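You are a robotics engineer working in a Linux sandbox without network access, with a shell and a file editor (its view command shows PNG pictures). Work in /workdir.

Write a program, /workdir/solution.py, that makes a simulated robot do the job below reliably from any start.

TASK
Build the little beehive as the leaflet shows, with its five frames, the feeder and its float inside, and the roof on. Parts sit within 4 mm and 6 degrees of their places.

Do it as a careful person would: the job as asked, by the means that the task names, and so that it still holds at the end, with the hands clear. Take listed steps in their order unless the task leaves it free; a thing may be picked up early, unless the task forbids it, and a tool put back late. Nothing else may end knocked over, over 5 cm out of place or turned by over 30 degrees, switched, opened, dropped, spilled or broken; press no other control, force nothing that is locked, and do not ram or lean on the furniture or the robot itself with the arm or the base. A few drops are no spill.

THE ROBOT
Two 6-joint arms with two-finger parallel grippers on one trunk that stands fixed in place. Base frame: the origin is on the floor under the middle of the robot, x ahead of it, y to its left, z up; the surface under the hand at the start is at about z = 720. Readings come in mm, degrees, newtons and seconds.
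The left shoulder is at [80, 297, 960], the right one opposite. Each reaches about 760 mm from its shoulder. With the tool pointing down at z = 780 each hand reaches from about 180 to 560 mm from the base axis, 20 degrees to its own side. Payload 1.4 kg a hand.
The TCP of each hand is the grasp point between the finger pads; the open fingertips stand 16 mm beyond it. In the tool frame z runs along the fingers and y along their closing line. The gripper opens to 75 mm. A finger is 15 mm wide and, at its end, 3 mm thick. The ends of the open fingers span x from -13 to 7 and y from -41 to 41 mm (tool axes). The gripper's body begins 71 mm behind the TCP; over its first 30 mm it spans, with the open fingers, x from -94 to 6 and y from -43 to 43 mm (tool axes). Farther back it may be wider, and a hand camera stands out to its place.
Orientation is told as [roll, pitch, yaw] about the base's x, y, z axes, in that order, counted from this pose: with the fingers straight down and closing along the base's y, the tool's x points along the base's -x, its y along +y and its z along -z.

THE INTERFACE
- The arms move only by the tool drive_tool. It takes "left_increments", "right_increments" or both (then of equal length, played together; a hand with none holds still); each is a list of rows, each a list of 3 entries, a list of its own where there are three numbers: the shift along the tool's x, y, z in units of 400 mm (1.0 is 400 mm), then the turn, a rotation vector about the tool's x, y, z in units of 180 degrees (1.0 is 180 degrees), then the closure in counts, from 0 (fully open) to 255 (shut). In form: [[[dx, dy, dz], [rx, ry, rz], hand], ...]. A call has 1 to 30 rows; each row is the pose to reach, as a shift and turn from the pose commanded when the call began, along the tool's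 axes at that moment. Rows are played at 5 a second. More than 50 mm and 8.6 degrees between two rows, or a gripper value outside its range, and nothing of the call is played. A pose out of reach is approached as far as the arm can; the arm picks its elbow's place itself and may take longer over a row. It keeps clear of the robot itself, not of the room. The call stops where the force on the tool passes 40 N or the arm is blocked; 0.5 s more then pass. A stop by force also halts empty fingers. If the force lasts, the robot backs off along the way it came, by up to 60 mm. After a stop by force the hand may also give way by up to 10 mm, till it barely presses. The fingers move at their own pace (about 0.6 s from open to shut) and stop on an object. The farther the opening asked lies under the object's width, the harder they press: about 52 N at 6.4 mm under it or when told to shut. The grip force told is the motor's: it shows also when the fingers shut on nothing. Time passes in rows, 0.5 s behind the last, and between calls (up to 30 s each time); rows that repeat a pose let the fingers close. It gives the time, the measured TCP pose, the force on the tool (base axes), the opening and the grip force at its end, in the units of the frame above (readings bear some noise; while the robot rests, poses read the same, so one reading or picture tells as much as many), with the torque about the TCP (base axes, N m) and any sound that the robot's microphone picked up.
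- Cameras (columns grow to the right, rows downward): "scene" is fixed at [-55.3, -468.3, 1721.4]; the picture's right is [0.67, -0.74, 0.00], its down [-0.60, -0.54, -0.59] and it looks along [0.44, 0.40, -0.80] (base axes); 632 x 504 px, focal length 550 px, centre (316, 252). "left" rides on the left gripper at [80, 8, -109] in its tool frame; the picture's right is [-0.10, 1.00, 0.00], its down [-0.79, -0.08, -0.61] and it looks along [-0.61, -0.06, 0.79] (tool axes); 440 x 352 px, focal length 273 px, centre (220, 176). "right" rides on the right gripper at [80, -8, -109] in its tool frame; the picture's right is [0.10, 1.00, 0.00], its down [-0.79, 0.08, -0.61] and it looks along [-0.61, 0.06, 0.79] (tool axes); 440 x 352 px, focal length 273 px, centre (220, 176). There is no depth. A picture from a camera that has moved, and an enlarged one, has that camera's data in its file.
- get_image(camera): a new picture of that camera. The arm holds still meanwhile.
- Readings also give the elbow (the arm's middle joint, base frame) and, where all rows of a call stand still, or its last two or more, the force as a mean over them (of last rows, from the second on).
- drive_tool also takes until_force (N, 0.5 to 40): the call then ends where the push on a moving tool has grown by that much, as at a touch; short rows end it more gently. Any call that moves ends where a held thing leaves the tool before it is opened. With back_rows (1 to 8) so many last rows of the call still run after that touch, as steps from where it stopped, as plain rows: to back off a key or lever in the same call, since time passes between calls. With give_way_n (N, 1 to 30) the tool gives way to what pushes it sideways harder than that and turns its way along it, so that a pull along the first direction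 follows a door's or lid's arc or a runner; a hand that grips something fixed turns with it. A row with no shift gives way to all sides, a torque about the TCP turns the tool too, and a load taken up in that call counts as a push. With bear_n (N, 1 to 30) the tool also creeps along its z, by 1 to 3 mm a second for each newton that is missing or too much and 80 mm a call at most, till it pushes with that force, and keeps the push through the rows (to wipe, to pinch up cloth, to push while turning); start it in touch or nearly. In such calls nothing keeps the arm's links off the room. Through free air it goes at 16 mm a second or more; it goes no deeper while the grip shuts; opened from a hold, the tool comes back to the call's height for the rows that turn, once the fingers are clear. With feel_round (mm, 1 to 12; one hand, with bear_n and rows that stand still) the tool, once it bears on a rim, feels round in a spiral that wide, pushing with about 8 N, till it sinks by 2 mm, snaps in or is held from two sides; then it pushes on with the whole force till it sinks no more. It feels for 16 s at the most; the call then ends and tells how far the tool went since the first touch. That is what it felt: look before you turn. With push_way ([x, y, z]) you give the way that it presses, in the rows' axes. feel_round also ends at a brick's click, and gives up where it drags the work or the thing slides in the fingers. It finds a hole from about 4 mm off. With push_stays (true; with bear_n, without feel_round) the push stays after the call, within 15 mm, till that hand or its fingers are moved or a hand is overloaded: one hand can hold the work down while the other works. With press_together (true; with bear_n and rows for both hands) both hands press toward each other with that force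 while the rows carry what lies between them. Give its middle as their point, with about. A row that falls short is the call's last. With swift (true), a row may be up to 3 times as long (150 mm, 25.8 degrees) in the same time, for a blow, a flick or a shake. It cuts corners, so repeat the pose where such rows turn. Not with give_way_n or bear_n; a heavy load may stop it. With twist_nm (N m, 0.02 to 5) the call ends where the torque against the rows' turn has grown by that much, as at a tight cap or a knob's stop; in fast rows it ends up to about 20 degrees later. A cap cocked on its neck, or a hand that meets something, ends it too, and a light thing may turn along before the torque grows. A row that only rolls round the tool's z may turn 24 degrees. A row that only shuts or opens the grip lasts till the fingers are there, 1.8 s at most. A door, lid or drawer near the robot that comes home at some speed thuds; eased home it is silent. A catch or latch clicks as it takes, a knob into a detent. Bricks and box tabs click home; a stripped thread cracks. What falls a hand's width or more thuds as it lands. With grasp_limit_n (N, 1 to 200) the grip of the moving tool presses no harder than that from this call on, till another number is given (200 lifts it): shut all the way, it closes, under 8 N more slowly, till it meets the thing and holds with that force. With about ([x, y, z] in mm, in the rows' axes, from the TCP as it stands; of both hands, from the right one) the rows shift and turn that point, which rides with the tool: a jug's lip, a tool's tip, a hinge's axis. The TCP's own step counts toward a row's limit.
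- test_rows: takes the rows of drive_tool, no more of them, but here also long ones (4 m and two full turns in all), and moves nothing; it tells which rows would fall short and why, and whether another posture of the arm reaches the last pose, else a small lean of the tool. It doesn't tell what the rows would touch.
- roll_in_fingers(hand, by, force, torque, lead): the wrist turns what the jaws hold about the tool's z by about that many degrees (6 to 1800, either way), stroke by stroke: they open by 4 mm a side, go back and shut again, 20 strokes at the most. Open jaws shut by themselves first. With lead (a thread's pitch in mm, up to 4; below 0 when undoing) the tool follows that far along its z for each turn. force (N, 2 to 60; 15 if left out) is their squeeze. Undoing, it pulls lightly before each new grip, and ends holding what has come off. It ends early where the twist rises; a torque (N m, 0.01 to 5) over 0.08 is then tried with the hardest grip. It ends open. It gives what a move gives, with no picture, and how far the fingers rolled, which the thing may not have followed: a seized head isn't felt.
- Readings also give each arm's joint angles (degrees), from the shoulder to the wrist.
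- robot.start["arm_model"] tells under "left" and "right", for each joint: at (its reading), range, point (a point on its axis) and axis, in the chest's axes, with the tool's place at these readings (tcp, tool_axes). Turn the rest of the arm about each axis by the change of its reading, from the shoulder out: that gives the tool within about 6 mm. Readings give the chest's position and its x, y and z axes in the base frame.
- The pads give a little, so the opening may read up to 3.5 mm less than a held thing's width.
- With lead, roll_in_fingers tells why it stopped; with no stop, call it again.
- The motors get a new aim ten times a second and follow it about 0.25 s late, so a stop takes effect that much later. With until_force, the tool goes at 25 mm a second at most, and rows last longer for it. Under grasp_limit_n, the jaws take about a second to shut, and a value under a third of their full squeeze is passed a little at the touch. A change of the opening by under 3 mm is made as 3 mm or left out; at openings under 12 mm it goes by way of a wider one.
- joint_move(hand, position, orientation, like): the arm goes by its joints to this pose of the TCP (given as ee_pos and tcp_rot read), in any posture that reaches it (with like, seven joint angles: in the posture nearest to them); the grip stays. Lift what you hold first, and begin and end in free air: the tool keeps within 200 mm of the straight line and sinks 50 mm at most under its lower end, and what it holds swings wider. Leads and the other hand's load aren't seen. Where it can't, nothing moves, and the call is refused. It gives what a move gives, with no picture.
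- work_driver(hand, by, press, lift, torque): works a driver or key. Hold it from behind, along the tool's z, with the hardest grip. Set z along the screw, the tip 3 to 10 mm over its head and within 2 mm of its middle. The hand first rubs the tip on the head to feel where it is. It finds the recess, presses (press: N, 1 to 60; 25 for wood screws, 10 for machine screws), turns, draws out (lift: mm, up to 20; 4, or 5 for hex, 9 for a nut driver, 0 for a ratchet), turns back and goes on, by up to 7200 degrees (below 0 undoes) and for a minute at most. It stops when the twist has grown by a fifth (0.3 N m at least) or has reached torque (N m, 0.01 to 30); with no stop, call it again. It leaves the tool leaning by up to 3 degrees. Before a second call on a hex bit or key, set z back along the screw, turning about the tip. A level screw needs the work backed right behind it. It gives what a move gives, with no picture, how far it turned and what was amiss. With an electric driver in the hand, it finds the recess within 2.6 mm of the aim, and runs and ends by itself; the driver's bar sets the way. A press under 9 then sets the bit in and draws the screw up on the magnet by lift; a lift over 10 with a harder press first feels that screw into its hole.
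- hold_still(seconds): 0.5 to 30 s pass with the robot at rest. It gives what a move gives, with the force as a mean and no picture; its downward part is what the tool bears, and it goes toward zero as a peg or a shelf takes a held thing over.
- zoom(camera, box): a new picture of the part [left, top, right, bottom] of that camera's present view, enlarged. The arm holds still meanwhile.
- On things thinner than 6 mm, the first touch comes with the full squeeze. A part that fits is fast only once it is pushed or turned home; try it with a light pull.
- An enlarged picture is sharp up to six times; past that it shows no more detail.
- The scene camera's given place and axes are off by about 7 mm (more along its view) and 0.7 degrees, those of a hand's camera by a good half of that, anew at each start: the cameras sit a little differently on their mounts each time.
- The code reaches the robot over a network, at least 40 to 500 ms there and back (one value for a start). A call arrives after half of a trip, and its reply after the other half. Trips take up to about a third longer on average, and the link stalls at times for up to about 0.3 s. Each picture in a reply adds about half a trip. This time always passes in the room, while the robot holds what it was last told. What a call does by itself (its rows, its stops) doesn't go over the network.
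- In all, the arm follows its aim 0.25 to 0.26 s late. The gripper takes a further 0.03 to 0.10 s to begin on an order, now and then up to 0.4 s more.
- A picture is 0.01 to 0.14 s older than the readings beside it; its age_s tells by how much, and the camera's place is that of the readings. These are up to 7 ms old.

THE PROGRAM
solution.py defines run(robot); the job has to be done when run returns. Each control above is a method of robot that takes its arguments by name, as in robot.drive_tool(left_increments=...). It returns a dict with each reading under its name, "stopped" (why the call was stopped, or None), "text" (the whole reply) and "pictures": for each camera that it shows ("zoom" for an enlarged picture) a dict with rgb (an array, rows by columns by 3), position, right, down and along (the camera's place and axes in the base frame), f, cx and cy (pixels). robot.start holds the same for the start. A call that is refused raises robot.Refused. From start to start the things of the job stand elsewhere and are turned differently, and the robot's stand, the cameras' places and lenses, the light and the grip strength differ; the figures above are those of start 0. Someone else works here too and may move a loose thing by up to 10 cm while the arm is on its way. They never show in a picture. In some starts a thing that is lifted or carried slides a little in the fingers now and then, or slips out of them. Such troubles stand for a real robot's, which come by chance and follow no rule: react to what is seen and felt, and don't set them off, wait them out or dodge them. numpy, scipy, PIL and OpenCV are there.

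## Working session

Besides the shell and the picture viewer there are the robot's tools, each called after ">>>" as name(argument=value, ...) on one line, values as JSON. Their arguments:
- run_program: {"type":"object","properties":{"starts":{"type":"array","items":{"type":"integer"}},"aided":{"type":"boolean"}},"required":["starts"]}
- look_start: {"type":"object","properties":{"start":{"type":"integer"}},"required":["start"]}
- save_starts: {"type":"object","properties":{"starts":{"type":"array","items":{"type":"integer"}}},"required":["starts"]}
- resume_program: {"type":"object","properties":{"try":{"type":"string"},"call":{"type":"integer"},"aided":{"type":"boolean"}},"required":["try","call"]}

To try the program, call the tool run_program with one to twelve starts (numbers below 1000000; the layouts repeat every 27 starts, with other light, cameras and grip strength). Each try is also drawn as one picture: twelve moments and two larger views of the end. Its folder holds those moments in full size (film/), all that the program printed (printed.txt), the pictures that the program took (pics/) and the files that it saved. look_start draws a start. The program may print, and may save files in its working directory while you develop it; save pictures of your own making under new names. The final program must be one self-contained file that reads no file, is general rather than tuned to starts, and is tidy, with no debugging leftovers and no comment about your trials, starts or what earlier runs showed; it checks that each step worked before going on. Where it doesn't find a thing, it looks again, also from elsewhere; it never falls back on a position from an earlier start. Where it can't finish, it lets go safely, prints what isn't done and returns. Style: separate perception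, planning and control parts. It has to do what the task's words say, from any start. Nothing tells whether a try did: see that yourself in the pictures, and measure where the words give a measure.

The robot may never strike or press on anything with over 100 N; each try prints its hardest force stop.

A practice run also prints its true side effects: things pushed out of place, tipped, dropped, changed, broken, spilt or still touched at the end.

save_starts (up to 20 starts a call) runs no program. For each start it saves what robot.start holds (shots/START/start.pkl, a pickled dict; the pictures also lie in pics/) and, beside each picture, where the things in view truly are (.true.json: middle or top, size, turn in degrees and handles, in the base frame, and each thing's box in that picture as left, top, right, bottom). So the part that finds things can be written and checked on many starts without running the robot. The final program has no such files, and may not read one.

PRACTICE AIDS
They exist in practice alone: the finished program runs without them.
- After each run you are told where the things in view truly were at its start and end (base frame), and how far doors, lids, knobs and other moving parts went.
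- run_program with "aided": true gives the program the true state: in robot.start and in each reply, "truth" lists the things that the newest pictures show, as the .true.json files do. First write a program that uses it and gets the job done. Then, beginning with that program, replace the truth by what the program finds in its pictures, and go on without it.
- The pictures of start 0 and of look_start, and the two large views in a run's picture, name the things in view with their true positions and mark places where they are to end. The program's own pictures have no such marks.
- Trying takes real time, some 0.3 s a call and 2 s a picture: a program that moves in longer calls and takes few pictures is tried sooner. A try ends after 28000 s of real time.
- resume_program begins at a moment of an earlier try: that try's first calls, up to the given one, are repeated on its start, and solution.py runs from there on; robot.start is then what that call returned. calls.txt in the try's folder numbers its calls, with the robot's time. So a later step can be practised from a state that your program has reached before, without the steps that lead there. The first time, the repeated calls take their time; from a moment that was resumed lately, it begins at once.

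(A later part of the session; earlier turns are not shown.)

```bash
cd /workdir; cat src/m5_search.py src/m6_plan.py
```

```text
from m4_track import *

# ======================================================================================
# Perception 3: taking pictures, and searching them for things whose place isn't known
# ======================================================================================


def table_colour(rgb):
    """The colour of the commonest light and nearly grey pixels."""
    colours = colour_features(cv2.GaussianBlur(rgb, (0, 0), 1.5)).reshape(-1, 3)
    colours, hue = colours[colours[:, 2] > np.percentile(colours[:, 2], 35)], np.array([0.07, -0.12])
    for radius in (0.1, 0.06, 0.04):
        distance = np.linalg.norm(colours[:, :2] - hue, axis=1)
        near = colours[distance <= max(radius, np.percentile(distance, 2))]
        hue = np.median(near[:, :2], axis=0)
    return np.median(near, axis=0)


def likeness(colours, material):
    """From 0 to 1: how well each colour suits a material, in the light or in the shade."""
    misfit = np.minimum(colour_misfit(colours, material, 0), colour_misfit(colours, material, 1))
    top, side = COLOUR[material, :, 2]
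    misfit += (np.maximum(np.maximum(colours[..., 2] - top - 0.2, side - 0.45 - colours[..., 2]), 0) / 0.15) ** 2
    return 1 / (1 + 0.04 * np.exp(np.minimum(misfit, 40) / 2))


class Search:
    """Looks for a group of shapes on the table by comparing drawings of it with a picture's colours."""

    def __init__(self, picture, group, known):
        self.picture, self.group = picture, group
        corners = np.concatenate([moved(T, shape.corners) for shape, T in group])
        self.corners = np.array(list(itertools.product(*zip(corners.min(0), corners.max(0)))))
        self.middle, self.length = self.corners.mean(0), np.ptp(corners, axis=0).max()
        axis = picture.rays(picture.size[None] / 2)[0]
        self.scale = picture.focal * max(-axis[2], 0.5) / (picture.camera.pose[2, 3] - TABLE)
        self.spacing = int(np.clip(self.length * self.scale / 45, 1, 8))
        small = picture.shrunk(self.spacing)
        colours = colour_features(cv2.GaussianBlur(small.rgb, (0, 0), 0.5)) - picture.table_colour
        coarse = max(1, 4 // self.spacing)
        pixels = small.pixels(coarse)
        covered = small.cast(known, pixels.reshape(-1, 2))[1].reshape(pixels.shape[:2]) >= 0
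        covered = cv2.resize(covered.astype(np.uint8), tuple(small.size), interpolation=cv2.INTER_NEAREST)
        self.free = 1 - cv2.dilate(covered, np.ones((3, 3))).astype(np.float32)
        table = likeness(colours, MATERIAL["table"])
        self.foreign = (1 - table) * self.free
        materials = {m for shape, _ in group for m in shape.material} - {MATERIAL["white"]}  # white is too like the table
        self.evidence = {m: (2 * likeness(colours, m) - 1 - table) * self.free for m in materials}
        self.alike = np.maximum(np.max(list(self.evidence.values()), axis=0), 0)
        self.small = small

    def _spot(self, uv):
        """The place at the group's middle height that shows at these pixels."""
        origin, rays = self.small.camera.pose[:3, 3], self.small.rays(uv)
        return origin + rays * ((TABLE + self.middle[2] - origin[2]) / np.minimum(rays[:, 2:], -0.05))

    def seeds(self, material, allowed, count):
        """Places with much of this material around them."""
        width = self.length * self.scale / self.spacing
        heat = cv2.GaussianBlur(np.maximum(self.evidence[material], 0), (0, 0), width / 7).ravel()
        spots = self._spot(self.small.pixels(1).reshape(-1, 2))
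        heat = heat * allowed(spots)
        for _ in range(count):
            if heat.max() < 0.06:
                return
            spot = spots[heat.argmax()]
            heat = heat * (np.linalg.norm(spots - spot, axis=1) > max(0.45 * self.length, 25))
            yield spot

    def _pose(self, spot, yaw):
        return on_table(*spot[:2], yaw) @ shift(-self.middle[0], -self.middle[1], 0)

    def compare(self, spot, yaw, leeway):
        """Score, best place within leeway (a share of the length), and the share of the group in view."""
        T = self._pose(spot, yaw)
        outline = self.small.project(moved(T, self.corners))[0]
        low, high = np.floor(outline.min(0)).astype(int) - 6, np.ceil(outline.max(0)).astype(int) + 6
        if (high - low).max() > 200:
            return -np.inf, spot, 0.0
        pixels = self.small.pixels(1, low, high)
        _, owner, material, _ = self.small.cast([(shape, T @ local) for shape, local in self.group], pixels.reshape(-1, 2))
        inside, material = (owner >= 0).reshape(pixels.shape[:2]), material.reshape(pixels.shape[:2])
        around = (cv2.dilate(inside.astype(np.uint8), np.ones((5, 5))) > 0) & ~inside
        reach = max(1, int(leeway * (high - low).max()))
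        window = self.small.pixels(1, low - reach, high + reach).astype(np.float32) - 0.5

        def total(image, mask):
            return cv2.matchTemplate(cv2.remap(image, window, None, cv2.INTER_NEAREST), mask.astype(np.float32), cv2.TM_CCORR)

        score = sum(total(image, inside & (material == m)) for m, image in self.evidence.items()) - 0.7 * total(self.alike, around)
        if self.length < 100:
            farther = cv2.dilate(inside.astype(np.uint8), np.ones((11, 11))) > (inside | around)
            score -= total(self.foreign, farther) * inside.sum() / max(farther.sum(), 1)
        row, column = np.unravel_index(score.argmax(), score.shape)
        found = self._spot(self.small.project(spot)[0][None] + [column - reach, row - reach])[0]
        telling = inside & (material != MATERIAL["white"])
        area = max(telling.sum(), 1)
        return score.max() / area, found, total(self.free, telling)[row, column] / area

    def best_near(self, spot, yaws):
        """Score, share in view and pose of the best fit near this place, for each good yaw."""
        results = sorted(((*self.compare(spot, yaw, 0.3), yaw) for yaw in yaws), key=lambda r: -r[0])
        for _, spot, _, yaw in results[:3]:
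            for turn_by in (5, 2.5) if len(yaws) > 1 else (0, 0):
                score, spot, share, yaw = max(((*self.compare(spot, a, 0.08), a) for a in {yaw - turn_by, yaw, yaw + turn_by}), key=lambda r: r[0])
            yield score, share, self._pose(spot, yaw)


# For the search: a thing's telling material and the yaws that look different. A thing is sought
# only when those of the stages before it are found, since it could be mistaken for a part of them.
LOOKS = {
    "wall rack": ("blue", [0]), "frame rack": ("pine", [0]), "floor": ("wood", range(0, 360, 15)),
    "roof": ("felt", range(0, 180, 15)), "runner rack": ("wood", [0]), "crown board": ("pine", range(0, 180, 15)),
    "entrance block": ("red", range(0, 180, 15)), "float": ("pine", range(0, 180, 10)), "cork": ("cork", [0]),
}
STAGES = (("wall rack", "frame rack", "floor"), ("roof", "runner rack", "crown board"), SMALL)


def within_work(spots):
    return (spots[:, 0] > 140) & (spots[:, 0] < 720) & (np.abs(spots[:, 1]) < 950)


class Eyes:
    # How far a thing may have gone unnoticed and still be followed: on the table, and in the fingers.
    NUDGE, SLIP = spread((7, 7, 0), (0, 0, 4)), spread((6, 0.2, 6), (0.3, 7, 0.3))

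    def __init__(self, robot, belief):
        self.robot, self.belief = robot, belief
        self.lenses = robot.start["pictures"]
        self.table_colours = {name: table_colour(lens["rgb"]) for name, lens in self.lenses.items()}

    def picture_from(self, name, data):
        return Picture(self.belief.cameras[name], data["rgb"], data["f"], (data["cx"], data["cy"]), self.table_colours[name])

    def take(self, name, around=None):
        """A picture, enlarged as far as these points still show in it."""
        whole = self.picture_from(name, self.lenses[name])
        if around is not None:
            uv = np.clip(whole.project(around)[0], 0, whole.size)
            share = max(((np.ptp(uv, axis=0) + 12) / whole.size).max(), 1 / 5)
            if share < 0.85:
                low = np.clip((uv.min(0) + uv.max(0) - whole.size * share) / 2, 0, whole.size * (1 - share))
                box = [float(edge) for edge in (*low, *(low + whole.size * share))]
                return self.picture_from(name, self.robot.zoom(camera=name, box=box)["pictures"]["zoom"])
        return self.picture_from(name, self.robot.get_image(camera=name)["pictures"][name])

    def _fit(self, picture):
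        """Fits the picture; things that don't show where they are believed to be get no say."""
        before = self.belief.snapshot()
        fit = Fit(self.belief, picture)
        doubtful = fit.found < 0.3 * fit.count
        if fit.count[doubtful].sum() <= 12:
            return fit
        self.belief.restore(before)
        return Fit(self.belief, picture, list(itertools.compress(fit.things, doubtful)))

    def loosen(self, thing, share):
        """Allows for a share of a nudge or, if the thing is held, of a slip."""
        if isinstance(thing.parent, ArmModel):
            self.belief.loosen(thing, share * self.SLIP, inv(thing.local) @ shift(0, 0, 8))
        elif thing.parent is None:
            self.belief.loosen(thing, share * self.NUDGE)

    def explain(self, pictures, shaky=()):
        """Corrects the belief by pictures; a shaky thing is taken to have moved if that explains them clearly better."""
        before = self.belief.snapshot()
        sight = Sight([self._fit(picture) for picture in pictures])
        for thing in shaky:
            family = self.belief.family(thing)
            share, count = sight.seen(family)
            if count >= 10 and share < 0.72:
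                after = self.belief.snapshot()
                self.belief.restore(before)
                self.loosen(thing, 1.0)
                loosened = self.belief.snapshot()
                other = Sight([self._fit(picture) for picture in pictures])
                if other.shows(family) and other.seen(family)[0] > share + 0.12 + 3 / count:
                    log("moved", thing.name, "%.2f/%d ->" % (share, count), "%.2f/%d" % other.seen(family))
                    sight, before = other, loosened
                else:
                    self.belief.restore(after)
        return sight

    def look(self, name, shaky=()):
        return self.explain([self.take(name)], shaky)

    def _try_pose(self, picture, thing, pose):
        """Sets a thing on the table, on the line of sight to this pose, and fits the picture."""
        self.belief.put(thing, None, pose, spread((40, 40, 0.1), (0.03, 0.03, 1.5 if thing.name in RACKS else 4)))
        frame = shift(*thing.shape.middle)
        frame[:3, :3] = pose[:3, :3].T @ picture.camera.pose[:3, :3]
        self.belief.observe(thing, picture.camera, inv(picture.camera.pose) @ pose, spread((4, 4, np.inf), np.inf), frame)
        return Sight([Fit(self.belief, picture)])

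    def find(self, picture, thing, allowed=within_work):
        """Searches a picture for a lost thing; puts it where it shows, if its edges bear that out."""
        material, yaws = LOOKS[thing.name]
        family = self.belief.family(thing)
        group = [(member.shape, inv(thing.pose) @ member.pose) for member in family]
        search = Search(picture, group, [(other.shape, other.pose) for other in self.belief.known()] + self.belief.robot_shapes())
        guesses = [guess for spot in search.seeds(MATERIAL[material], allowed, 4) for guess in search.best_near(spot, yaws)]
        guesses = [(score, pose) for score, share, pose in guesses if share > 0.6 and score > 0.25 * share and allowed(pose[None, :3, 3])[0]]
        before = best = self.belief.snapshot()
        best_rating = 0
        for score, pose in sorted(guesses, key=lambda guess: -guess[0])[:4]:
            self.belief.restore(before)
            support, count = self._try_pose(picture, thing, pose).seen(family)
            if support > 0.55 and count >= 8 and support + score > best_rating:
                best, best_rating = self.belief.snapshot(), support + score
        self.belief.restore(best)
        return not thing.lost
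from m5_search import *

# ======================================================================================
# Planning 1: ways and viewpoints that are within reach and clear of everything
# ======================================================================================


def surface_points(shape, spacing):
    points = []
    for low, high in zip(shape.low, shape.high):
        grid = np.array(list(itertools.product(*(np.linspace(a, b, int(np.ceil((b - a) / spacing)) + 1) for a, b in zip(low, high)))))
        points.append(grid[((grid == low) | (grid == high)).any(1)])
    return np.concatenate(points)


FINGER_POINTS = {sign: surface_points(shape, 12) for sign, shape in FINGERS.items()}
PALM_POINTS = surface_points(PALM, 18)
LINK_POINTS = {k: surface_points(LINKS[k], 30) for k in (2, 3)}
SKIN = {shape: surface_points(shape, 9) for shape in SHAPES.values()}


def hand_points(opening):
    return np.concatenate([PALM_POINTS] + [FINGER_POINTS[sign] + [0, sign * opening / 2, 0] for sign in (-1, 1)])


def clearance(points, shapes, most=40.0):
    """Least distance of the points from the shapes, up to most."""
    low, high = points.min(0), points.max(0)
    for shape, T in shapes:
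        corners = moved(T, shape.corners)
        reach = max(most, 0)
        if (corners.min(0) < high + reach).all() and (corners.max(0) > low - reach).all():
            local = (points - T[:3, 3]) @ T[:3, :3]
            near = local[((local > shape.bounds[0] - reach) & (local < shape.bounds[1] + reach)).all(1)]
            if len(near):
                most = min(most, shape.distance(near).min())
    return most


def joint_way(side, start, goal):
    """Tool poses on the straight way in joint space, without the start."""
    a, b = joint_angles(side, start), joint_angles(side, goal)
    count = int(np.ceil(max(np.abs(b - a).max() / 4, gap(start, goal)[0] / 25, 1)))
    return [tool_at(side, a + (b - a) * k / count) for k in range(1, count)] + [goal]


def tucked(side, pan, roll=0.0):
    """The hand high and near the shoulder."""
    return tool_at(side, [pan, -5, 80, 75, 0, roll])


PARKED = {"left": tucked("left", 70), "right": tucked("right", -70)}
TABLE_TOP = (Shape([((-500, 1500), (-1500, 1500), (0, TABLE), "table")], []), np.eye(4))
UNSEEN = Shape([((-500, 1500), (-1500, 1500), (0, TABLE + 150), "table"), ((520, 1500), (-1500, 1500), (0, TABLE + 320), "table")], [])


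def surroundings(belief):
    """The fixed things that the belief doesn't hold; the leaflet can't stand where a small part lies."""
    rack = belief.things["runner rack"]
    if rack.lost:
        return [(TRUNK, np.eye(4)), (UNSEEN, np.eye(4))]
    small = [thing for thing in belief.known() if thing.name in SMALL and thing.parent is None]
    behind = max([0] + [thing.corners[:, 0].max() + 10 - rack.pose[0, 3] - BACKDROP.low[0, 0] for thing in small])
    return [(TRUNK, np.eye(4)), (BACKDROP, rack.pose @ shift(behind))]


class Space:
    """What one arm, with its opening and a load in a grasp, has to keep clear of."""

    def __init__(self, belief, side, opening, load=None, grasp=None, ignore=()):
        self.side, self.arm = side, belief.arms[side]
        carried = [] if load is None else belief.family(load)
        self.fixed = [TABLE_TOP] + surroundings(belief)
        self.fixed += [(thing.shape, thing.pose) for thing in belief.known() if thing not in carried and thing not in ignore]
        self.other_arm = [part for arm in belief.arms.values() if arm is not self.arm for part in arm.shapes()]
        self.hand = np.concatenate([hand_points(opening)] + [moved(inv(load.pose @ grasp) @ thing.pose, SKIN[thing.shape]) for thing in carried])

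    def points(self, tool):
        links = link_poses(shift(*SHOULDER[self.side]), joint_angles(self.side, tool))
        return np.concatenate([moved(tool, self.hand)] + [moved(links[k], local) for k, local in LINK_POINTS.items()])

    def room(self, tool, most=40.0):
        points = self.points(tool)
        return min(clearance(points, self.fixed, most), clearance(points, self.other_arm, most + 20) - 20)

    def off_trunk(self, tool):
        """The robot won't let its hand come nearer to its trunk than a few millimetres."""
        return clearance(moved(tool, self.hand), [(TRUNK, np.eye(4))], 10) > 8

    def alone(self):
        """The same space, once the other arm has made way."""
        self.other_arm = []
        return self

    def _is_clear(self, way):
        """Whether the way keeps a margin, which may be small only straight above its two ends."""
        along = np.r_[0, np.cumsum([np.linalg.norm((b - a)[:2, 3]) + 2 * gap(a, b)[1] for a, b in zip(way, way[1:])])]
        needed = np.minimum(self.room(way[0], 5) + 0.15 * along, self.room(way[-1], 5) + 0.15 * (along[-1] - along))
        order = np.argsort(np.abs(along - along[-1] / 2))
        return all(self.room(way[k], 17) > min(needed[k] - 1.5, 16) for k in order)

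    def _raised(self, tool, height):
        """Straight up to this height, as far as the arm reaches."""
        rises = np.arange(10, height - tool[2, 3] + 10, 10)
        return lifted(tool, max(itertools.takewhile(lambda rise: self.arm.slack(lifted(tool, rise)) > 2, rises), default=0))

    def route(self, start, goal):
        """Tool poses from the start to the goal, or None."""
        for height, tucks in ((0, 0), (900, 0), (940, 0), (990, 0), (990, 1), (990, 2), (990, 3), (0, 1), (0, 3)):
            up, down = self._raised(start, height), self._raised(goal, height)
            stops = [up] + [tucked(self.side, *joint_angles(self.side, T)[[0, 5]]) for bit, T in ((1, up), (2, down)) if tucks & bit] + [down]
            way = [start] + between(start, up, 20, 5)
            way += [T for a, b in zip(stops, stops[1:]) for T in joint_way(self.side, a, b)] + between(down, goal, 20, 5)
            if self._is_clear(way):
                return way[1:]
        return None


def viewpoints(belief, side, target, distance, elevation, bearing=None):
    """Tool poses from which the hand camera sees the target past the fingers, the best suited first."""
    arm = belief.arms[side]
    toward = target - SHOULDER[side]
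    yaw, lean, tilt, far = (g.ravel() for g in np.meshgrid(np.arctan2(toward[1], toward[0]) / DEG + np.arange(-105, 106, 15),
                                                           np.arange(-40, 61, 10), np.arange(-45, 46, 15), distance * np.array([0.85, 1, 1.2])))
    tools = turn("z", yaw) @ turn("x", tilt) @ turn("y", -lean) @ DOWN
    rays = (tools @ arm.mount)[:, :3, :3] @ (np.array([0, -0.3, 1]) / np.hypot(0.3, 1))
    cameras = target - rays * far[:, None]
    tools[:, :3, 3] = cameras - (tools @ arm.mount)[:, :3, 3]
    room = arm.slack(tools)
    cost = np.abs(np.arcsin(-rays[:, 2]) / DEG - elevation) + 40 * np.abs(np.log(far / distance)) + 0.05 * np.abs(tilt) - 0.3 * np.minimum(room, 20)
    if bearing is not None:
        cost += 0.5 * np.abs((np.arctan2(rays[:, 1], rays[:, 0]) / DEG - bearing + 180) % 360 - 180)
    in_sight = cast([(TRUNK, np.eye(4))], target, -rays)[1] < 0
    return [tools[k] for k in np.argsort(cost) if room[k] > 6 and in_sight[k] and tools[k, 2, 3] > TABLE + 190]
```

```bash
cd /workdir; cat src/m7_steps.py src/m8_site.py src/m9_hand.py
```

```text
from m6_plan import *

# ======================================================================================
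# Planning 2: the leaflet's steps, and which hand takes a part how
# ======================================================================================


class Grips:
    """Ways to hold a thing, as tool poses in its axes, each with a cost in degrees of slack.

    With a skew the open hand comes in rolled and turned by that much, and the thing yields as the fingers shut.
    """

    def __init__(self, width, opening, spots, offsets=(0,), yaws=(0, 180), leans=(-20, -10, 0, 8, 16, 24, 32, 40), rolls=(0,), turns=(0,)):
        self.width, self.opening, self.shut = width, opening, width - 1.4
        ways = list(itertools.product(spots, offsets, yaws, leans, itertools.product(rolls, turns)))
        tips = DOWN @ shift(0, 0, -16)
        self.held = np.array([spot @ shift(offset) @ turn("z", yaw) @ turn("y", -lean) @ tips for spot, offset, yaw, lean, _ in ways])
        self.open = np.array([spot @ shift(offset) @ turn("z", yaw + skew[1]) @ turn("x", skew[0]) @ turn("y", -lean) @ tips
                              for spot, offset, yaw, lean, skew in ways])
        self.costs = np.array([0.06 * abs(offset) + 0.05 * abs(lean) + 0.4 * abs(skew[0]) + 0.2 * abs(skew[1]) for _, offset, _, lean, skew in ways])


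class Step:
    """A part, its place in the hive's axes, and its way in.

    The part comes down from stroke above its entry, where it is let go. Rims are the heights above
    the entry at which it meets a narrow opening; guides are the parts that make up that opening.
    """

    def __init__(self, name, grips, place, stroke, rims, guides=(), entry=None, spins=(0, 180)):
        self.name, self.grips, self.place, self.stroke, self.rims, self.guides = name, grips, place, stroke, rims, guides
        self.entry, self.spins = place if entry is None else entry, turn("z", spins)

    def fitting(self):
        """For each spin and grip: whether the hand has room in the hive as built so far."""
        built = [(SHAPES["floor"], np.eye(4))] + [(SHAPES[KIND[step.name]], step.place) for step in STEPS[:STEPS.index(self)]]
        hand = hand_points(self.grips.shut)
        return np.array([[clearance(moved(self.entry @ spin @ tool, hand), built, 2) > -0.8 for tool in self.grips.held] for spin in self.spins])


def leaflet():
    across, back = turn("z", 90), turn("z", 180)
    end_wall = Grips(10, 28, [shift(0, 0, 95)], (0, -20, 20))
    long_wall = Grips(10, 28, [shift(0, 0, 96)], (0, -25, 25, -50, 50))
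    steps = [Step(f"end wall {k + 1}", end_wall, shift(x, 0, FLOOR_TOP) @ across, 125, [WALL_HEIGHT])
             for k, x in enumerate((END_WALL_X, -END_WALL_X))]
    steps += [Step("back wall", long_wall, shift(0, LONG_WALL_Y, FLOOR_TOP), 125, [WALL_HEIGHT], spins=[0]),
              Step("front wall", long_wall, shift(0, -LONG_WALL_Y, FLOOR_TOP) @ back, 125, [WALL_HEIGHT], spins=[0])]
    # There is no room for a finger between block and wall, so the block goes in leaning and rights itself.
    steps += [Step("entrance block", Grips(12, 32, [shift(0, 0, 21)], (0, -15, 15), leans=range(-32, 33, 8)), shift(0, -89.4, FLOOR_TOP),
                   25, [6], entry=shift(0, -87.2, 26.8) @ turn("x", 26))]
    runner = Grips(3.8, 20, [shift(0, 0, 24)], (0, -30, 30), leans=(-16, -8, 0, 8, 16, 24, 32))
    for k, (wall, y) in enumerate((("back wall", LONG_WALL_Y - SLOT_Y), ("front wall", SLOT_Y - LONG_WALL_Y))):
        steps += [Step(f"runner {k + 1}", runner, shift(0, y, FLOOR_TOP + SLOT_BOTTOM), 47, [LEDGE_TOP - SLOT_BOTTOM], [wall])]
    runners, hung = ("runner 1", "runner 2"), FLOOR_TOP + SLOT_BOTTOM + NOTCH_BOTTOM - LUG_BOTTOM
    frame = Grips(14, 26, [shift(0, 0, 83)], (0, -15, 15))
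    steps += [Step(f"frame {k + 1}", frame, shift(30 * k - 75, 0, hung) @ across, 114, [10], runners) for k in range(5)]
    steps += [Step("feeder", Grips(22, 34, [shift(0, 0, 80)], (0, -15, 15)), shift(75, 0, hung) @ across, 114, [10], runners),
              Step("float", Grips(12, 32, [shift(0, 0, 6.5)], (0, -20, 20), leans=range(-32, 33, 8)), shift(75, 0, hung + 3) @ across,
                   28, [], ["feeder"], entry=shift(75, 0, hung + 90) @ across)]
    battens = [shift(x, 0, 16) @ across for x in (-50, 50)]
    steps += [Step("crown board", Grips(13.6, 34, battens, (0, -20, 20, -40, 40)), shift(0, 0, POST_TOP - 6), 20, [6]),
              Step("cork", Grips(34, 50, [shift(0, 0, 15.5)], yaws=range(0, 360, 30), leans=range(-24, 41, 8)), shift(0, 0, POST_TOP - 6.7),
                   42, [12], ["crown board"], spins=range(0, 360, 90)),
              Step("roof", Grips(17.2, 38, [shift(0, 0, 55)]), shift(0, 0, 106.7), 58, [28], ["crown board"])]
    return steps


STEPS = leaflet()
HOVER, LEAST_SLACK = 40.0, 2.0

# Grips that need only bring a part to a better spot on the bench.
ROUGH_GRIPS = {
    "entrance block": Grips(12, 32, [shift(0, 0, 16)], (0, -28, 28), leans=range(-30, 31, 15), rolls=(0, -12, 12, -24, 24)),
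    "float": Grips(12, 28, [shift(0, 0, 6.5)], (0, -20, 20, -38, 38), leans=range(-30, 31, 15), rolls=(0, -10, 10, -18, 18)),
    "cork": Grips(34, 48, [shift(0, 0, 14)], yaws=range(0, 360, 15), leans=range(-32, 41, 8)),
    "crown board": Grips(13.6, 50, [shift(x, 0, z) @ turn("z", 90) for x in (-50, 50) for z in (17, 21.5)], (0, -45, 45), leans=(0, 30),
                         rolls=(0, -10, 10), turns=(0, -20, 20, -35, 35)),
    "roof": Grips(17.2, 52, [shift(0, 0, 57)], leans=(0, 20, 35), rolls=(0, -10, 10), turns=(0, -20, 20, -35, 35)),
}


def slack_over(arm, tools, rise):
    """The slack that an arm has both at these tool poses and so far above them."""
    return np.minimum(arm.slack(tools), arm.slack(lifted(tools, rise)))


def slack_at(arm, entries, grasps, stroke):
    """The slack that an arm has both at a part's entry and at the start of its stroke."""
    return np.minimum(arm.slack(entries @ grasps), arm.slack(entries @ shift(0, 0, stroke) @ grasps))


def ease(slack):
    """How easy a move is; slack beyond a dozen degrees adds little."""
    return np.minimum(slack, 12 + 0.2 * (slack - 12))


def grasps_at_hand(belief, thing, grips, gone=()):
    """For each hand that reaches the thing as it lies: which of the grips it can take, their slack and their cost."""
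    for side, arm in belief.arms.items():
        tools = thing.pose @ grips.open
        slack = slack_over(arm, tools, HOVER)
        cramped = thing.parent is not None and arm.slack(lifted(tools, thing.shape.bounds[1, 2] + 15)) < LEAST_SLACK
        space = Space(belief, side, grips.opening, ignore=gone).alone()
        free = [k for k in np.nonzero(slack > LEAST_SLACK)[0] if space.room(tools[k], 3) > 1.2 and space.off_trunk(tools[k])]
        if free:
            yield side, np.array(free), slack[free], (grips.costs + 2.0 * cramped)[free]


class Transfer:
    """A hand, its grip of a part, which target it goes to, and the tool's way there."""

    def __init__(self, side, grips, grip, target, way):
        self.side, self.grips, self.grip, self.target, self.way = side, grips, grip, target, way


def plan_transfer(belief, thing, grips, targets, stroke):
    """The easiest way to bring a thing down onto one of these poses (base frame), or None."""
    options = []
    for side, free, slack, costs in grasps_at_hand(belief, thing, grips):
        both = np.minimum(slack, slack_at(belief.arms[side], targets[:, None], grips.held[free], stroke))
        merit = np.where(both > LEAST_SLACK, ease(both) - costs - 0.05 * np.arange(len(targets))[:, None], -np.inf)
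        options += [(merit[target, k], side, grip, target) for k, grip in enumerate(free)
                    for target in np.argsort(-merit[:, k])[:4] if merit[target, k] > -np.inf]
    for _, side, grip, target in sorted(options, key=lambda option: -option[0])[:150]:
        start, goal = thing.pose @ grips.open[grip], targets[target] @ grips.held[grip]
        hover = targets[target] @ shift(0, 0, stroke) @ grips.held[grip]
        empty = Space(belief, side, grips.shut, ignore=[thing]).alone()
        if empty.room(goal, 3) > -1.3 and empty.off_trunk(goal):
            way = Space(belief, side, grips.width, thing, grips.held[grip]).alone().route(lifted(start, HOVER), hover)
            if way is not None:
                return Transfer(side, grips, grip, target, [start, lifted(start, HOVER)] + way + [goal])
    return None
from m7_steps import *

# ======================================================================================
# Planning 3: where the hive should stand. No one site suits both arms for every step,
# so the hive is slid on the bench when the steps to come are easier elsewhere.
# ======================================================================================

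OUTLINE = np.array([T[:2, 3] for a, b in itertools.pairwise(
    [(-117, 87), (117, 87), (117, -87), (70, -87), (70, -125), (-70, -125), (-70, -87), (-117, -87), (-117, 87)])
    for T in between(shift(*a), shift(*b), 10, 1)])
HAND_CORNERS = np.array([(x, y, z) for x, half, z in ((-94, 44, -62), (9, 44, -62), (-94, 44, -105), (9, 44, -105),
                                                       (-150, 36, -130), (-150, 36, -200), (102, 24, -103))
                         for y in (-half, half)], float)


def ground_distance(points, thing):
    """Distance on the table from points to a thing's outline, below zero inside."""
    T, (low, high) = thing.pose, thing.shape.bounds[:, :2]
    local = (points - T[:2, 3]) @ T[:2, :2]
    x, y = np.moveaxis(np.maximum(low - local, local - high), -1, 0)
    return np.hypot(np.maximum(x, 0), np.maximum(y, 0)) + np.minimum(np.maximum(x, y), 0)


def bench_limits(belief):
    """Least and greatest x at which something may stand."""
    x = belief.things["runner rack"].pose[0, 3]
    return max(TRUNK.high[0, 0] + 10, x + BENCH_FRONT), x + BACKDROP.low[0, 0]


def bystanders(belief, but):
    return [thing for thing in belief.known() if thing.parent is None and thing is not but]


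class Sites:
    """A grid of poses to which the hive could be slid; the first is where it stands."""

    MARGIN, MOVE_COST, LATER_MOVE_COST, ASIDE_COST = 6.0, 0.7, 2.5, 0.8

    def __init__(self, belief):
        self.belief = belief
        floor = belief.things["floor"]
        near, far = bench_limits(belief)
        x, y = floor.pose[:2, 3]
        xs = np.arange(min(np.ceil((near + 60 - x) / 15), 0), max((far - 80 - x) / 15, 0) + 0.1)
        cells = np.array(sorted(itertools.product(xs, range(-32, 33), range(36)), key=any), int)
        poses = on_table(x + 15 * cells[:, 0], y + 10 * cells[:, 1], yaw_of(floor.pose) + 10 * cells[:, 2])
        large = [thing for thing in bystanders(belief, floor) if thing.name not in SMALL]
        roomy = np.min([ground_distance(poses[:, :2, 3], thing) for thing in large], axis=0) > 80
        cells, poses = cells[roomy], poses[roomy]
        outlines = OUTLINE @ poses[:, :2, :2].transpose(0, 2, 1) + poses[:, None, :2, 3]
        rooms = [ground_distance(outlines, thing).min(1) for thing in large]
        rooms += [outlines[..., 0].min(1) - max(TRUNK.high[0, 0] + 10, near - 30), far - outlines[..., 0].max(1)]
        free = np.all([room >= min(self.MARGIN, room[0]) for room in rooms], axis=0)
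        self.cells, self.poses, self.room = cells[free], poses[free], np.min(rooms, axis=0)[free]
        self.small = {thing: ground_distance(outlines[free], thing).min(1) for thing in bystanders(belief, floor) if thing.name in SMALL}

    def _ways(self, staying):
        """Cost of the way to each site past these small things, and each site's forerunner on it."""
        index = {cell: k for k, cell in enumerate(map(tuple, self.cells))
                 if all(self.small[thing][k] >= min(10, self.small[thing][0]) for thing in staying)}
        moves = [move for move in itertools.product((-1, 0, 1), repeat=3) if move > (0, 0, 0)]
        links = [(k, index[cell], np.linalg.norm([15 * dx, 10 * dy, 20 * da])) for (x, y, a), k in index.items()
                 for dx, dy, da in moves for cell in [(x + dx, y + dy, (a + da) % 36)] if cell in index]
        a, b, length = np.array(links + [(0, 0, 0)]).T
        a, b = a.astype(int), b.astype(int)
        tightness = 1 + (np.maximum(22 - np.min([self.room] + [self.small[thing] for thing in staying], axis=0), 0) / 10) ** 2
        graph = sparse.coo_matrix((length * (tightness[a] + tightness[b]) / 2000, (a, b)), (len(self.cells),) * 2)
        return csgraph.dijkstra(graph, directed=False, indices=0, return_predecessors=True)

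    def _leaves_room(self, tools, opening):
        """For each site and tool pose: whether the hand stays clear of the hive."""
        hand, room = hand_points(opening)[::5], np.ones((len(self.poses), len(tools)), bool)
        for k, tool in enumerate(tools):
            points = moved(tool, hand)
            points = points[points[:, 2] < TABLE + POST_TOP + 12, :2]
            near = np.linalg.norm(self.poses[:, :2, 3] - tool[:2, 3], axis=1) < 310
            local = np.abs((points - self.poses[near, None, :2, 3]) @ self.poses[near, :2, :2])
            room[near, k] = ((local[..., 0] > 125) | (local[..., 1] > 95)).all(1)
        return room

    def _ease_of_placing(self, step, side, chosen):
        """For each site and each of the chosen grips: the slack at the part's entry, with the best spin."""
        obstacles = surroundings(self.belief)
        if step.name == "entrance block":
            obstacles += [(thing.shape, thing.pose) for thing in self.belief.known() if thing.line[-1].name == "frame rack"]
        best = np.full((len(self.poses), len(chosen)), -np.inf)
        for spin, fitting in zip(step.spins, step.fitting):
            entries, grasps = (self.poses @ step.entry @ spin)[:, None], step.grips.held[chosen]
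            slack = np.where(fitting[chosen], slack_at(self.belief.arms[side], entries, grasps, step.stroke), -np.inf)
            site, grip = np.nonzero(slack > np.maximum(best, 0))
            goals = entries[site, 0] @ grasps[grip]
            corners = HAND_CORNERS @ goals[:, :3, :3].transpose(0, 2, 1) + goals[:, None, :3, 3]
            corners[..., :2] += step.stroke * entries[site, :, :2, 2]
            for shape, T in obstacles:
                local = moved(inv(T), corners)
                near = np.nonzero(((local > shape.bounds[0] - 12) & (local < shape.bounds[1] + 12)).all(2).any(1))[0]
                hit = near[((local[near, :, None] > shape.low - 12) & (local[near, :, None] < shape.high + 12)).all(3).any((1, 2))]
                slack[site[hit], grip[hit]] = -np.inf
            best = np.maximum(best, slack)
        return best

    def _strains(self, step, gone):
        """How awkward a step is at each site (0 if easy, about 1 if just possible): as its part lies, and once it is set aside."""
        belief, thing, grips = self.belief, self.belief.things[step.name], step.grips
        direct, aside, fetchable = np.zeros((3, len(self.poses)))
        for side, free, slack, costs in grasps_at_hand(belief, thing, grips, gone):
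            kept = np.argsort(costs - ease(slack))[:50]
            eases = ease(np.minimum(slack[kept], self._ease_of_placing(step, side, free[kept]))) - 0.5 * costs[kept]
            direct = np.maximum(direct, np.where(self._leaves_room(thing.pose @ grips.open[free[kept]], grips.opening), eases, 0).max(1))
        if thing.name in SMALL or (thing.name in ROUGH_GRIPS and direct.max() < 3):
            rough = ROUGH_GRIPS[thing.name]
            for side, free, _, _ in grasps_at_hand(belief, thing, rough, gone):
                plain = np.argsort(grips.costs)[:36]
                aside = np.maximum(aside, (ease(self._ease_of_placing(step, side, plain)) - 0.5 * grips.costs[plain]).max(1))
                fetchable += self._leaves_room(thing.pose @ rough.open[free[::1 + len(free) // 60]], rough.opening).any(1)
        wanted = min(10.0, max(direct.max(), aside.max()))
        direct, aside = (np.where(best > min(3.0, 0.7 * wanted), (np.maximum(wanted - best, 0) / 7) ** 2, 50.0) for best in (direct, aside))
        return np.minimum(direct, aside + self.ASIDE_COST + 50 * (fetchable == 0)), aside + 50 * (fetchable[0] == 0)

    def choose(self, steps):
        """The poses along which to slide the hive before these steps, and the small things to set aside first."""
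        things = [self.belief.things[step.name] for step in steps]
        hive = self.belief.family(self.belief.things["floor"])
        strains = [self._strains(step, hive + things[:k]) for k, step in enumerate(steps)]
        plans = []
        for aside in itertools.chain(*(itertools.combinations(self.small, count) for count in range(len(self.small) + 1))):
            later = np.zeros(len(self.poses))
            for thing, strain in zip(things[::-1], strains[::-1]):
                here = strain[thing in aside] + later
                later = np.minimum(here, here.min() + self.LATER_MOVE_COST * (4 if thing.name in ("cork", "roof") else 1))
            cost, forerunner = self._ways([thing for thing in self.small if thing not in aside])
            cost = cost + here + self.MOVE_COST * (cost > 0) + self.ASIDE_COST * len(aside)
            plans.append((cost.min(), cost.argmin(), forerunner, aside))
        _, site, forerunner, aside = min(plans, key=lambda plan: plan[0])
        path = [site]
        while path[0]:
            path.insert(0, forerunner[path[0]])
        return self.poses[path], aside


def plan_slide(belief, path):
    """The hand, the part that it grips, its grips and the grasp (hive axes) that go farthest along the path, and how far."""
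    floor = belief.things["floor"]
    family = belief.family(floor)
    posts = [shift(x * END_WALL_X, y * LONG_WALL_Y, POST_TOP - 26) for x in (-1, 1) for y in (-1, 1)]
    handles = [(floor, Grips(21.6, 44, posts, yaws=range(0, 360, 90), leans=(-10, 0, 10, 20, 30)))]
    handles += [(thing, Grips(10, 22, [shift(0, 0, 99)], (0, -30, 30))) for thing in family if "wall" in thing.name]
    handles += [(thing, STEPS[-3].grips) for thing in family if thing.name == "crown board"]
    options = []
    for (thing, grips), (side, arm) in itertools.product(handles, belief.arms.items()):
        grasps = inv(floor.pose) @ thing.pose @ grips.held
        slack = np.minimum.accumulate(slack_over(arm, path[:, None] @ grasps, HOVER))
        for grasp, cost, left in zip(grasps, grips.costs, slack.T):
            reach = int((left > 4).sum())
            if reach > 1:
                options.append((3 * reach + ease(left[reach - 1]) - cost, side, thing, grips, grasp, reach))
    for _, side, thing, grips, grasp, reach in sorted(options, key=lambda option: -option[0]):
        if Space(belief, side, grips.opening).alone().room(floor.pose @ grasp, 3) > 1.5:
            space = Space(belief, side, grips.opening, ignore=family).alone()
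            if all(space.room(T @ grasp, 12) > 10 for T in path[1:reach]):
                return side, thing, grips, grasp, reach
    return None


def spots_aside(belief, step, path):
    """Free poses on the bench for a part, clear of the hive's path; first those from which its step is easiest."""
    thing, grips = belief.things[step.name], step.grips
    near, far = bench_limits(belief)
    x, y, yaw = (g.ravel() for g in np.meshgrid(np.arange(near + 40, far, 25), np.arange(-800, 801, 25), np.arange(0, 180, 45)))
    poses = on_table(x, y, yaw + yaw_of(thing.pose))
    outline = SKIN[thing.shape][::7, :2] @ poses[:, :2, :2].transpose(0, 2, 1) + poses[:, None, :2, 3]
    others = [other for other in bystanders(belief, thing) if other.name != "floor"]
    room = np.min([ground_distance(outline, other).min(1) for other in others], axis=0)
    off_path = np.linalg.norm(poses[:, None, :2, 3] - path[:, :2, 3], axis=2) - np.linalg.norm(OUTLINE, axis=1).max() - thing.shape.bounds[1, 0]
    free = (room > 20) & (off_path.min(1) > 15) & (outline[..., 0].min(1) > near + 20) & (outline[..., 0].max(1) < far + 60)
    poses, room, off_site = poses[free], room[free], off_path[free, -1]
    merit = np.zeros(len(poses))
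    for arm in belief.arms.values():
        placing = np.where(step.fitting, slack_at(arm, (path[-1] @ step.entry @ step.spins)[:, None], grips.held, step.stroke), 0).max(0)
        picking = slack_over(arm, poses[:, None] @ grips.held, HOVER)
        merit = np.maximum(merit, ease(np.minimum(picking, np.maximum(placing, 3))).max(1) / 12 + 0.5 * (picking > 8).mean(1))
    merit += np.minimum(room, 70) / 150 + np.minimum(off_site, 110) / 150 + np.minimum(poses[:, 0, 3], 290) / 100
    return poses[np.argsort(np.linalg.norm(poses[:, :2, 3] - thing.pose[:2, 3], axis=1) / 700 - merit)]
from m8_site import *

# ======================================================================================
# Control 1: one arm
# ======================================================================================


class Trouble(Exception):
    """A step didn't go as planned."""


class Dropped(Trouble):
    """A part has slipped out of the fingers."""


class Hand:
    """Moves one arm by true poses of its tool and keeps the belief up with it."""

    FAST, SLOW, CREEP = (45.0, 8.0), (14.0, 3.0), (3.0, 0.8)

    def __init__(self, robot, belief, side):
        self.robot, self.belief, self.side, self.model = robot, belief, side, belief.arms[side]
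        self.command = self.model.reading
        self.closure, self.load, self.hold = 0, None, 0.0

    @property
    def pose(self):
        return self.model.pose

    @property
    def opening(self):
        return self.model.opening

    def space(self):
        return Space(self.belief, self.side, self.opening, self.load, self.load and inv(self.load.local))

    def _play(self, commands, slow, jolt, **options):
        """Plays commanded poses; returns why the robot stopped, if it did."""
        for first in range(0, len(commands), 30):
            chunk = commands[first:first + 30]
            twists = [twist_of(inv(self.command) @ T) for T in chunk]
            rows = [[(t[:3] / 400).tolist(), (t[3:] / np.pi).tolist(), self.closure] for t in twists]
            reply = self.robot.drive_tool(**{self.side + "_increments": rows}, **options)
            reading, stopped = tool_reading(reply, self.side), reply["stopped"]
            if not stopped and "bear_n" not in options and gap(reading, chunk[-1])[0] > 22:
                stopped = "it fell short"
            passed = [reading] if stopped else chunk[:-1] + [reading]
            self.belief.arm_moved(self.side, passed, reply[self.side + "_grip_width"], slow and not stopped, jolt)
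            self.command = reading if stopped else chunk[-1]
            if self.load is not None and self.opening < max(self.hold - 3, self.hold / 2):
                raise Dropped(f"the {self.load.name} has slipped out of the fingers")
            if stopped:
                return stopped
        return None

    def move(self, *legs, jolt=0.0, **options):
        """Goes straight to each of these poses in turn; a leg is a pose and a pace."""
        commands, last = [self.command], self.pose
        for goal, pace in legs:
            for T in between(last, goal, 25, 5):
                commands += between(commands[-1], self.model.command_for(T), *pace)
            last = goal
        return self._play(commands[1:], True, jolt, **options)

    def learn(self, share):
        """After a move in free air: counts later rows from nearer to where the arm came to rest."""
        self.command = self.command @ step(share * twist_of(inv(self.command) @ self.model.reading))

    def grip(self, opening, **options):
        closure = int(round(255 * (1 - np.clip(opening, 0, 75) / 75)))
        if closure != self.closure:
            self.closure = closure
            self._play([self.command] * 3, True, 0.05, **options)
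        return self.opening

    def bear(self, force, feel=None):
        """Creeps straight down till it pushes with this force; with feel (mm) it seeks an opening that far around."""
        options, before = {} if feel is None else {"feel_round": feel}, self.model.reading[:3, 3]
        way = self.command[:3, :3].T @ (self.model.command_for(lifted(self.pose, -30))[:3, 3] - before)
        command = self.command.copy()
        if not self._play([self.command] * (1 if feel else 5), True, 0.1, bear_n=force, push_way=(way / np.linalg.norm(way)).tolist(), **options):
            command[:3, 3] = self.model.reading[:3, 3] - [0, 0, force / 2]
            self.command = command

    def travel(self, goal):
        way = self.space().route(self.pose, goal)
        if way is None:
            raise Trouble(f"no clear way for the {self.side} hand")
        rows, last = [], self.command
        commands = [self.model.command_for(T) for T in way]
        for command, following in zip(commands, commands[1:] + [None]):
            if following is None or (np.array(gap(last, following)) > self.FAST).any():
                rows += between(last, command, *self.FAST)
                last = command
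        stopped = self._play(rows, False, 0.0)
        if stopped:
            raise Trouble(f"the {self.side} hand didn't get where it was sent: {stopped}")
        self.learn(0.4)
```

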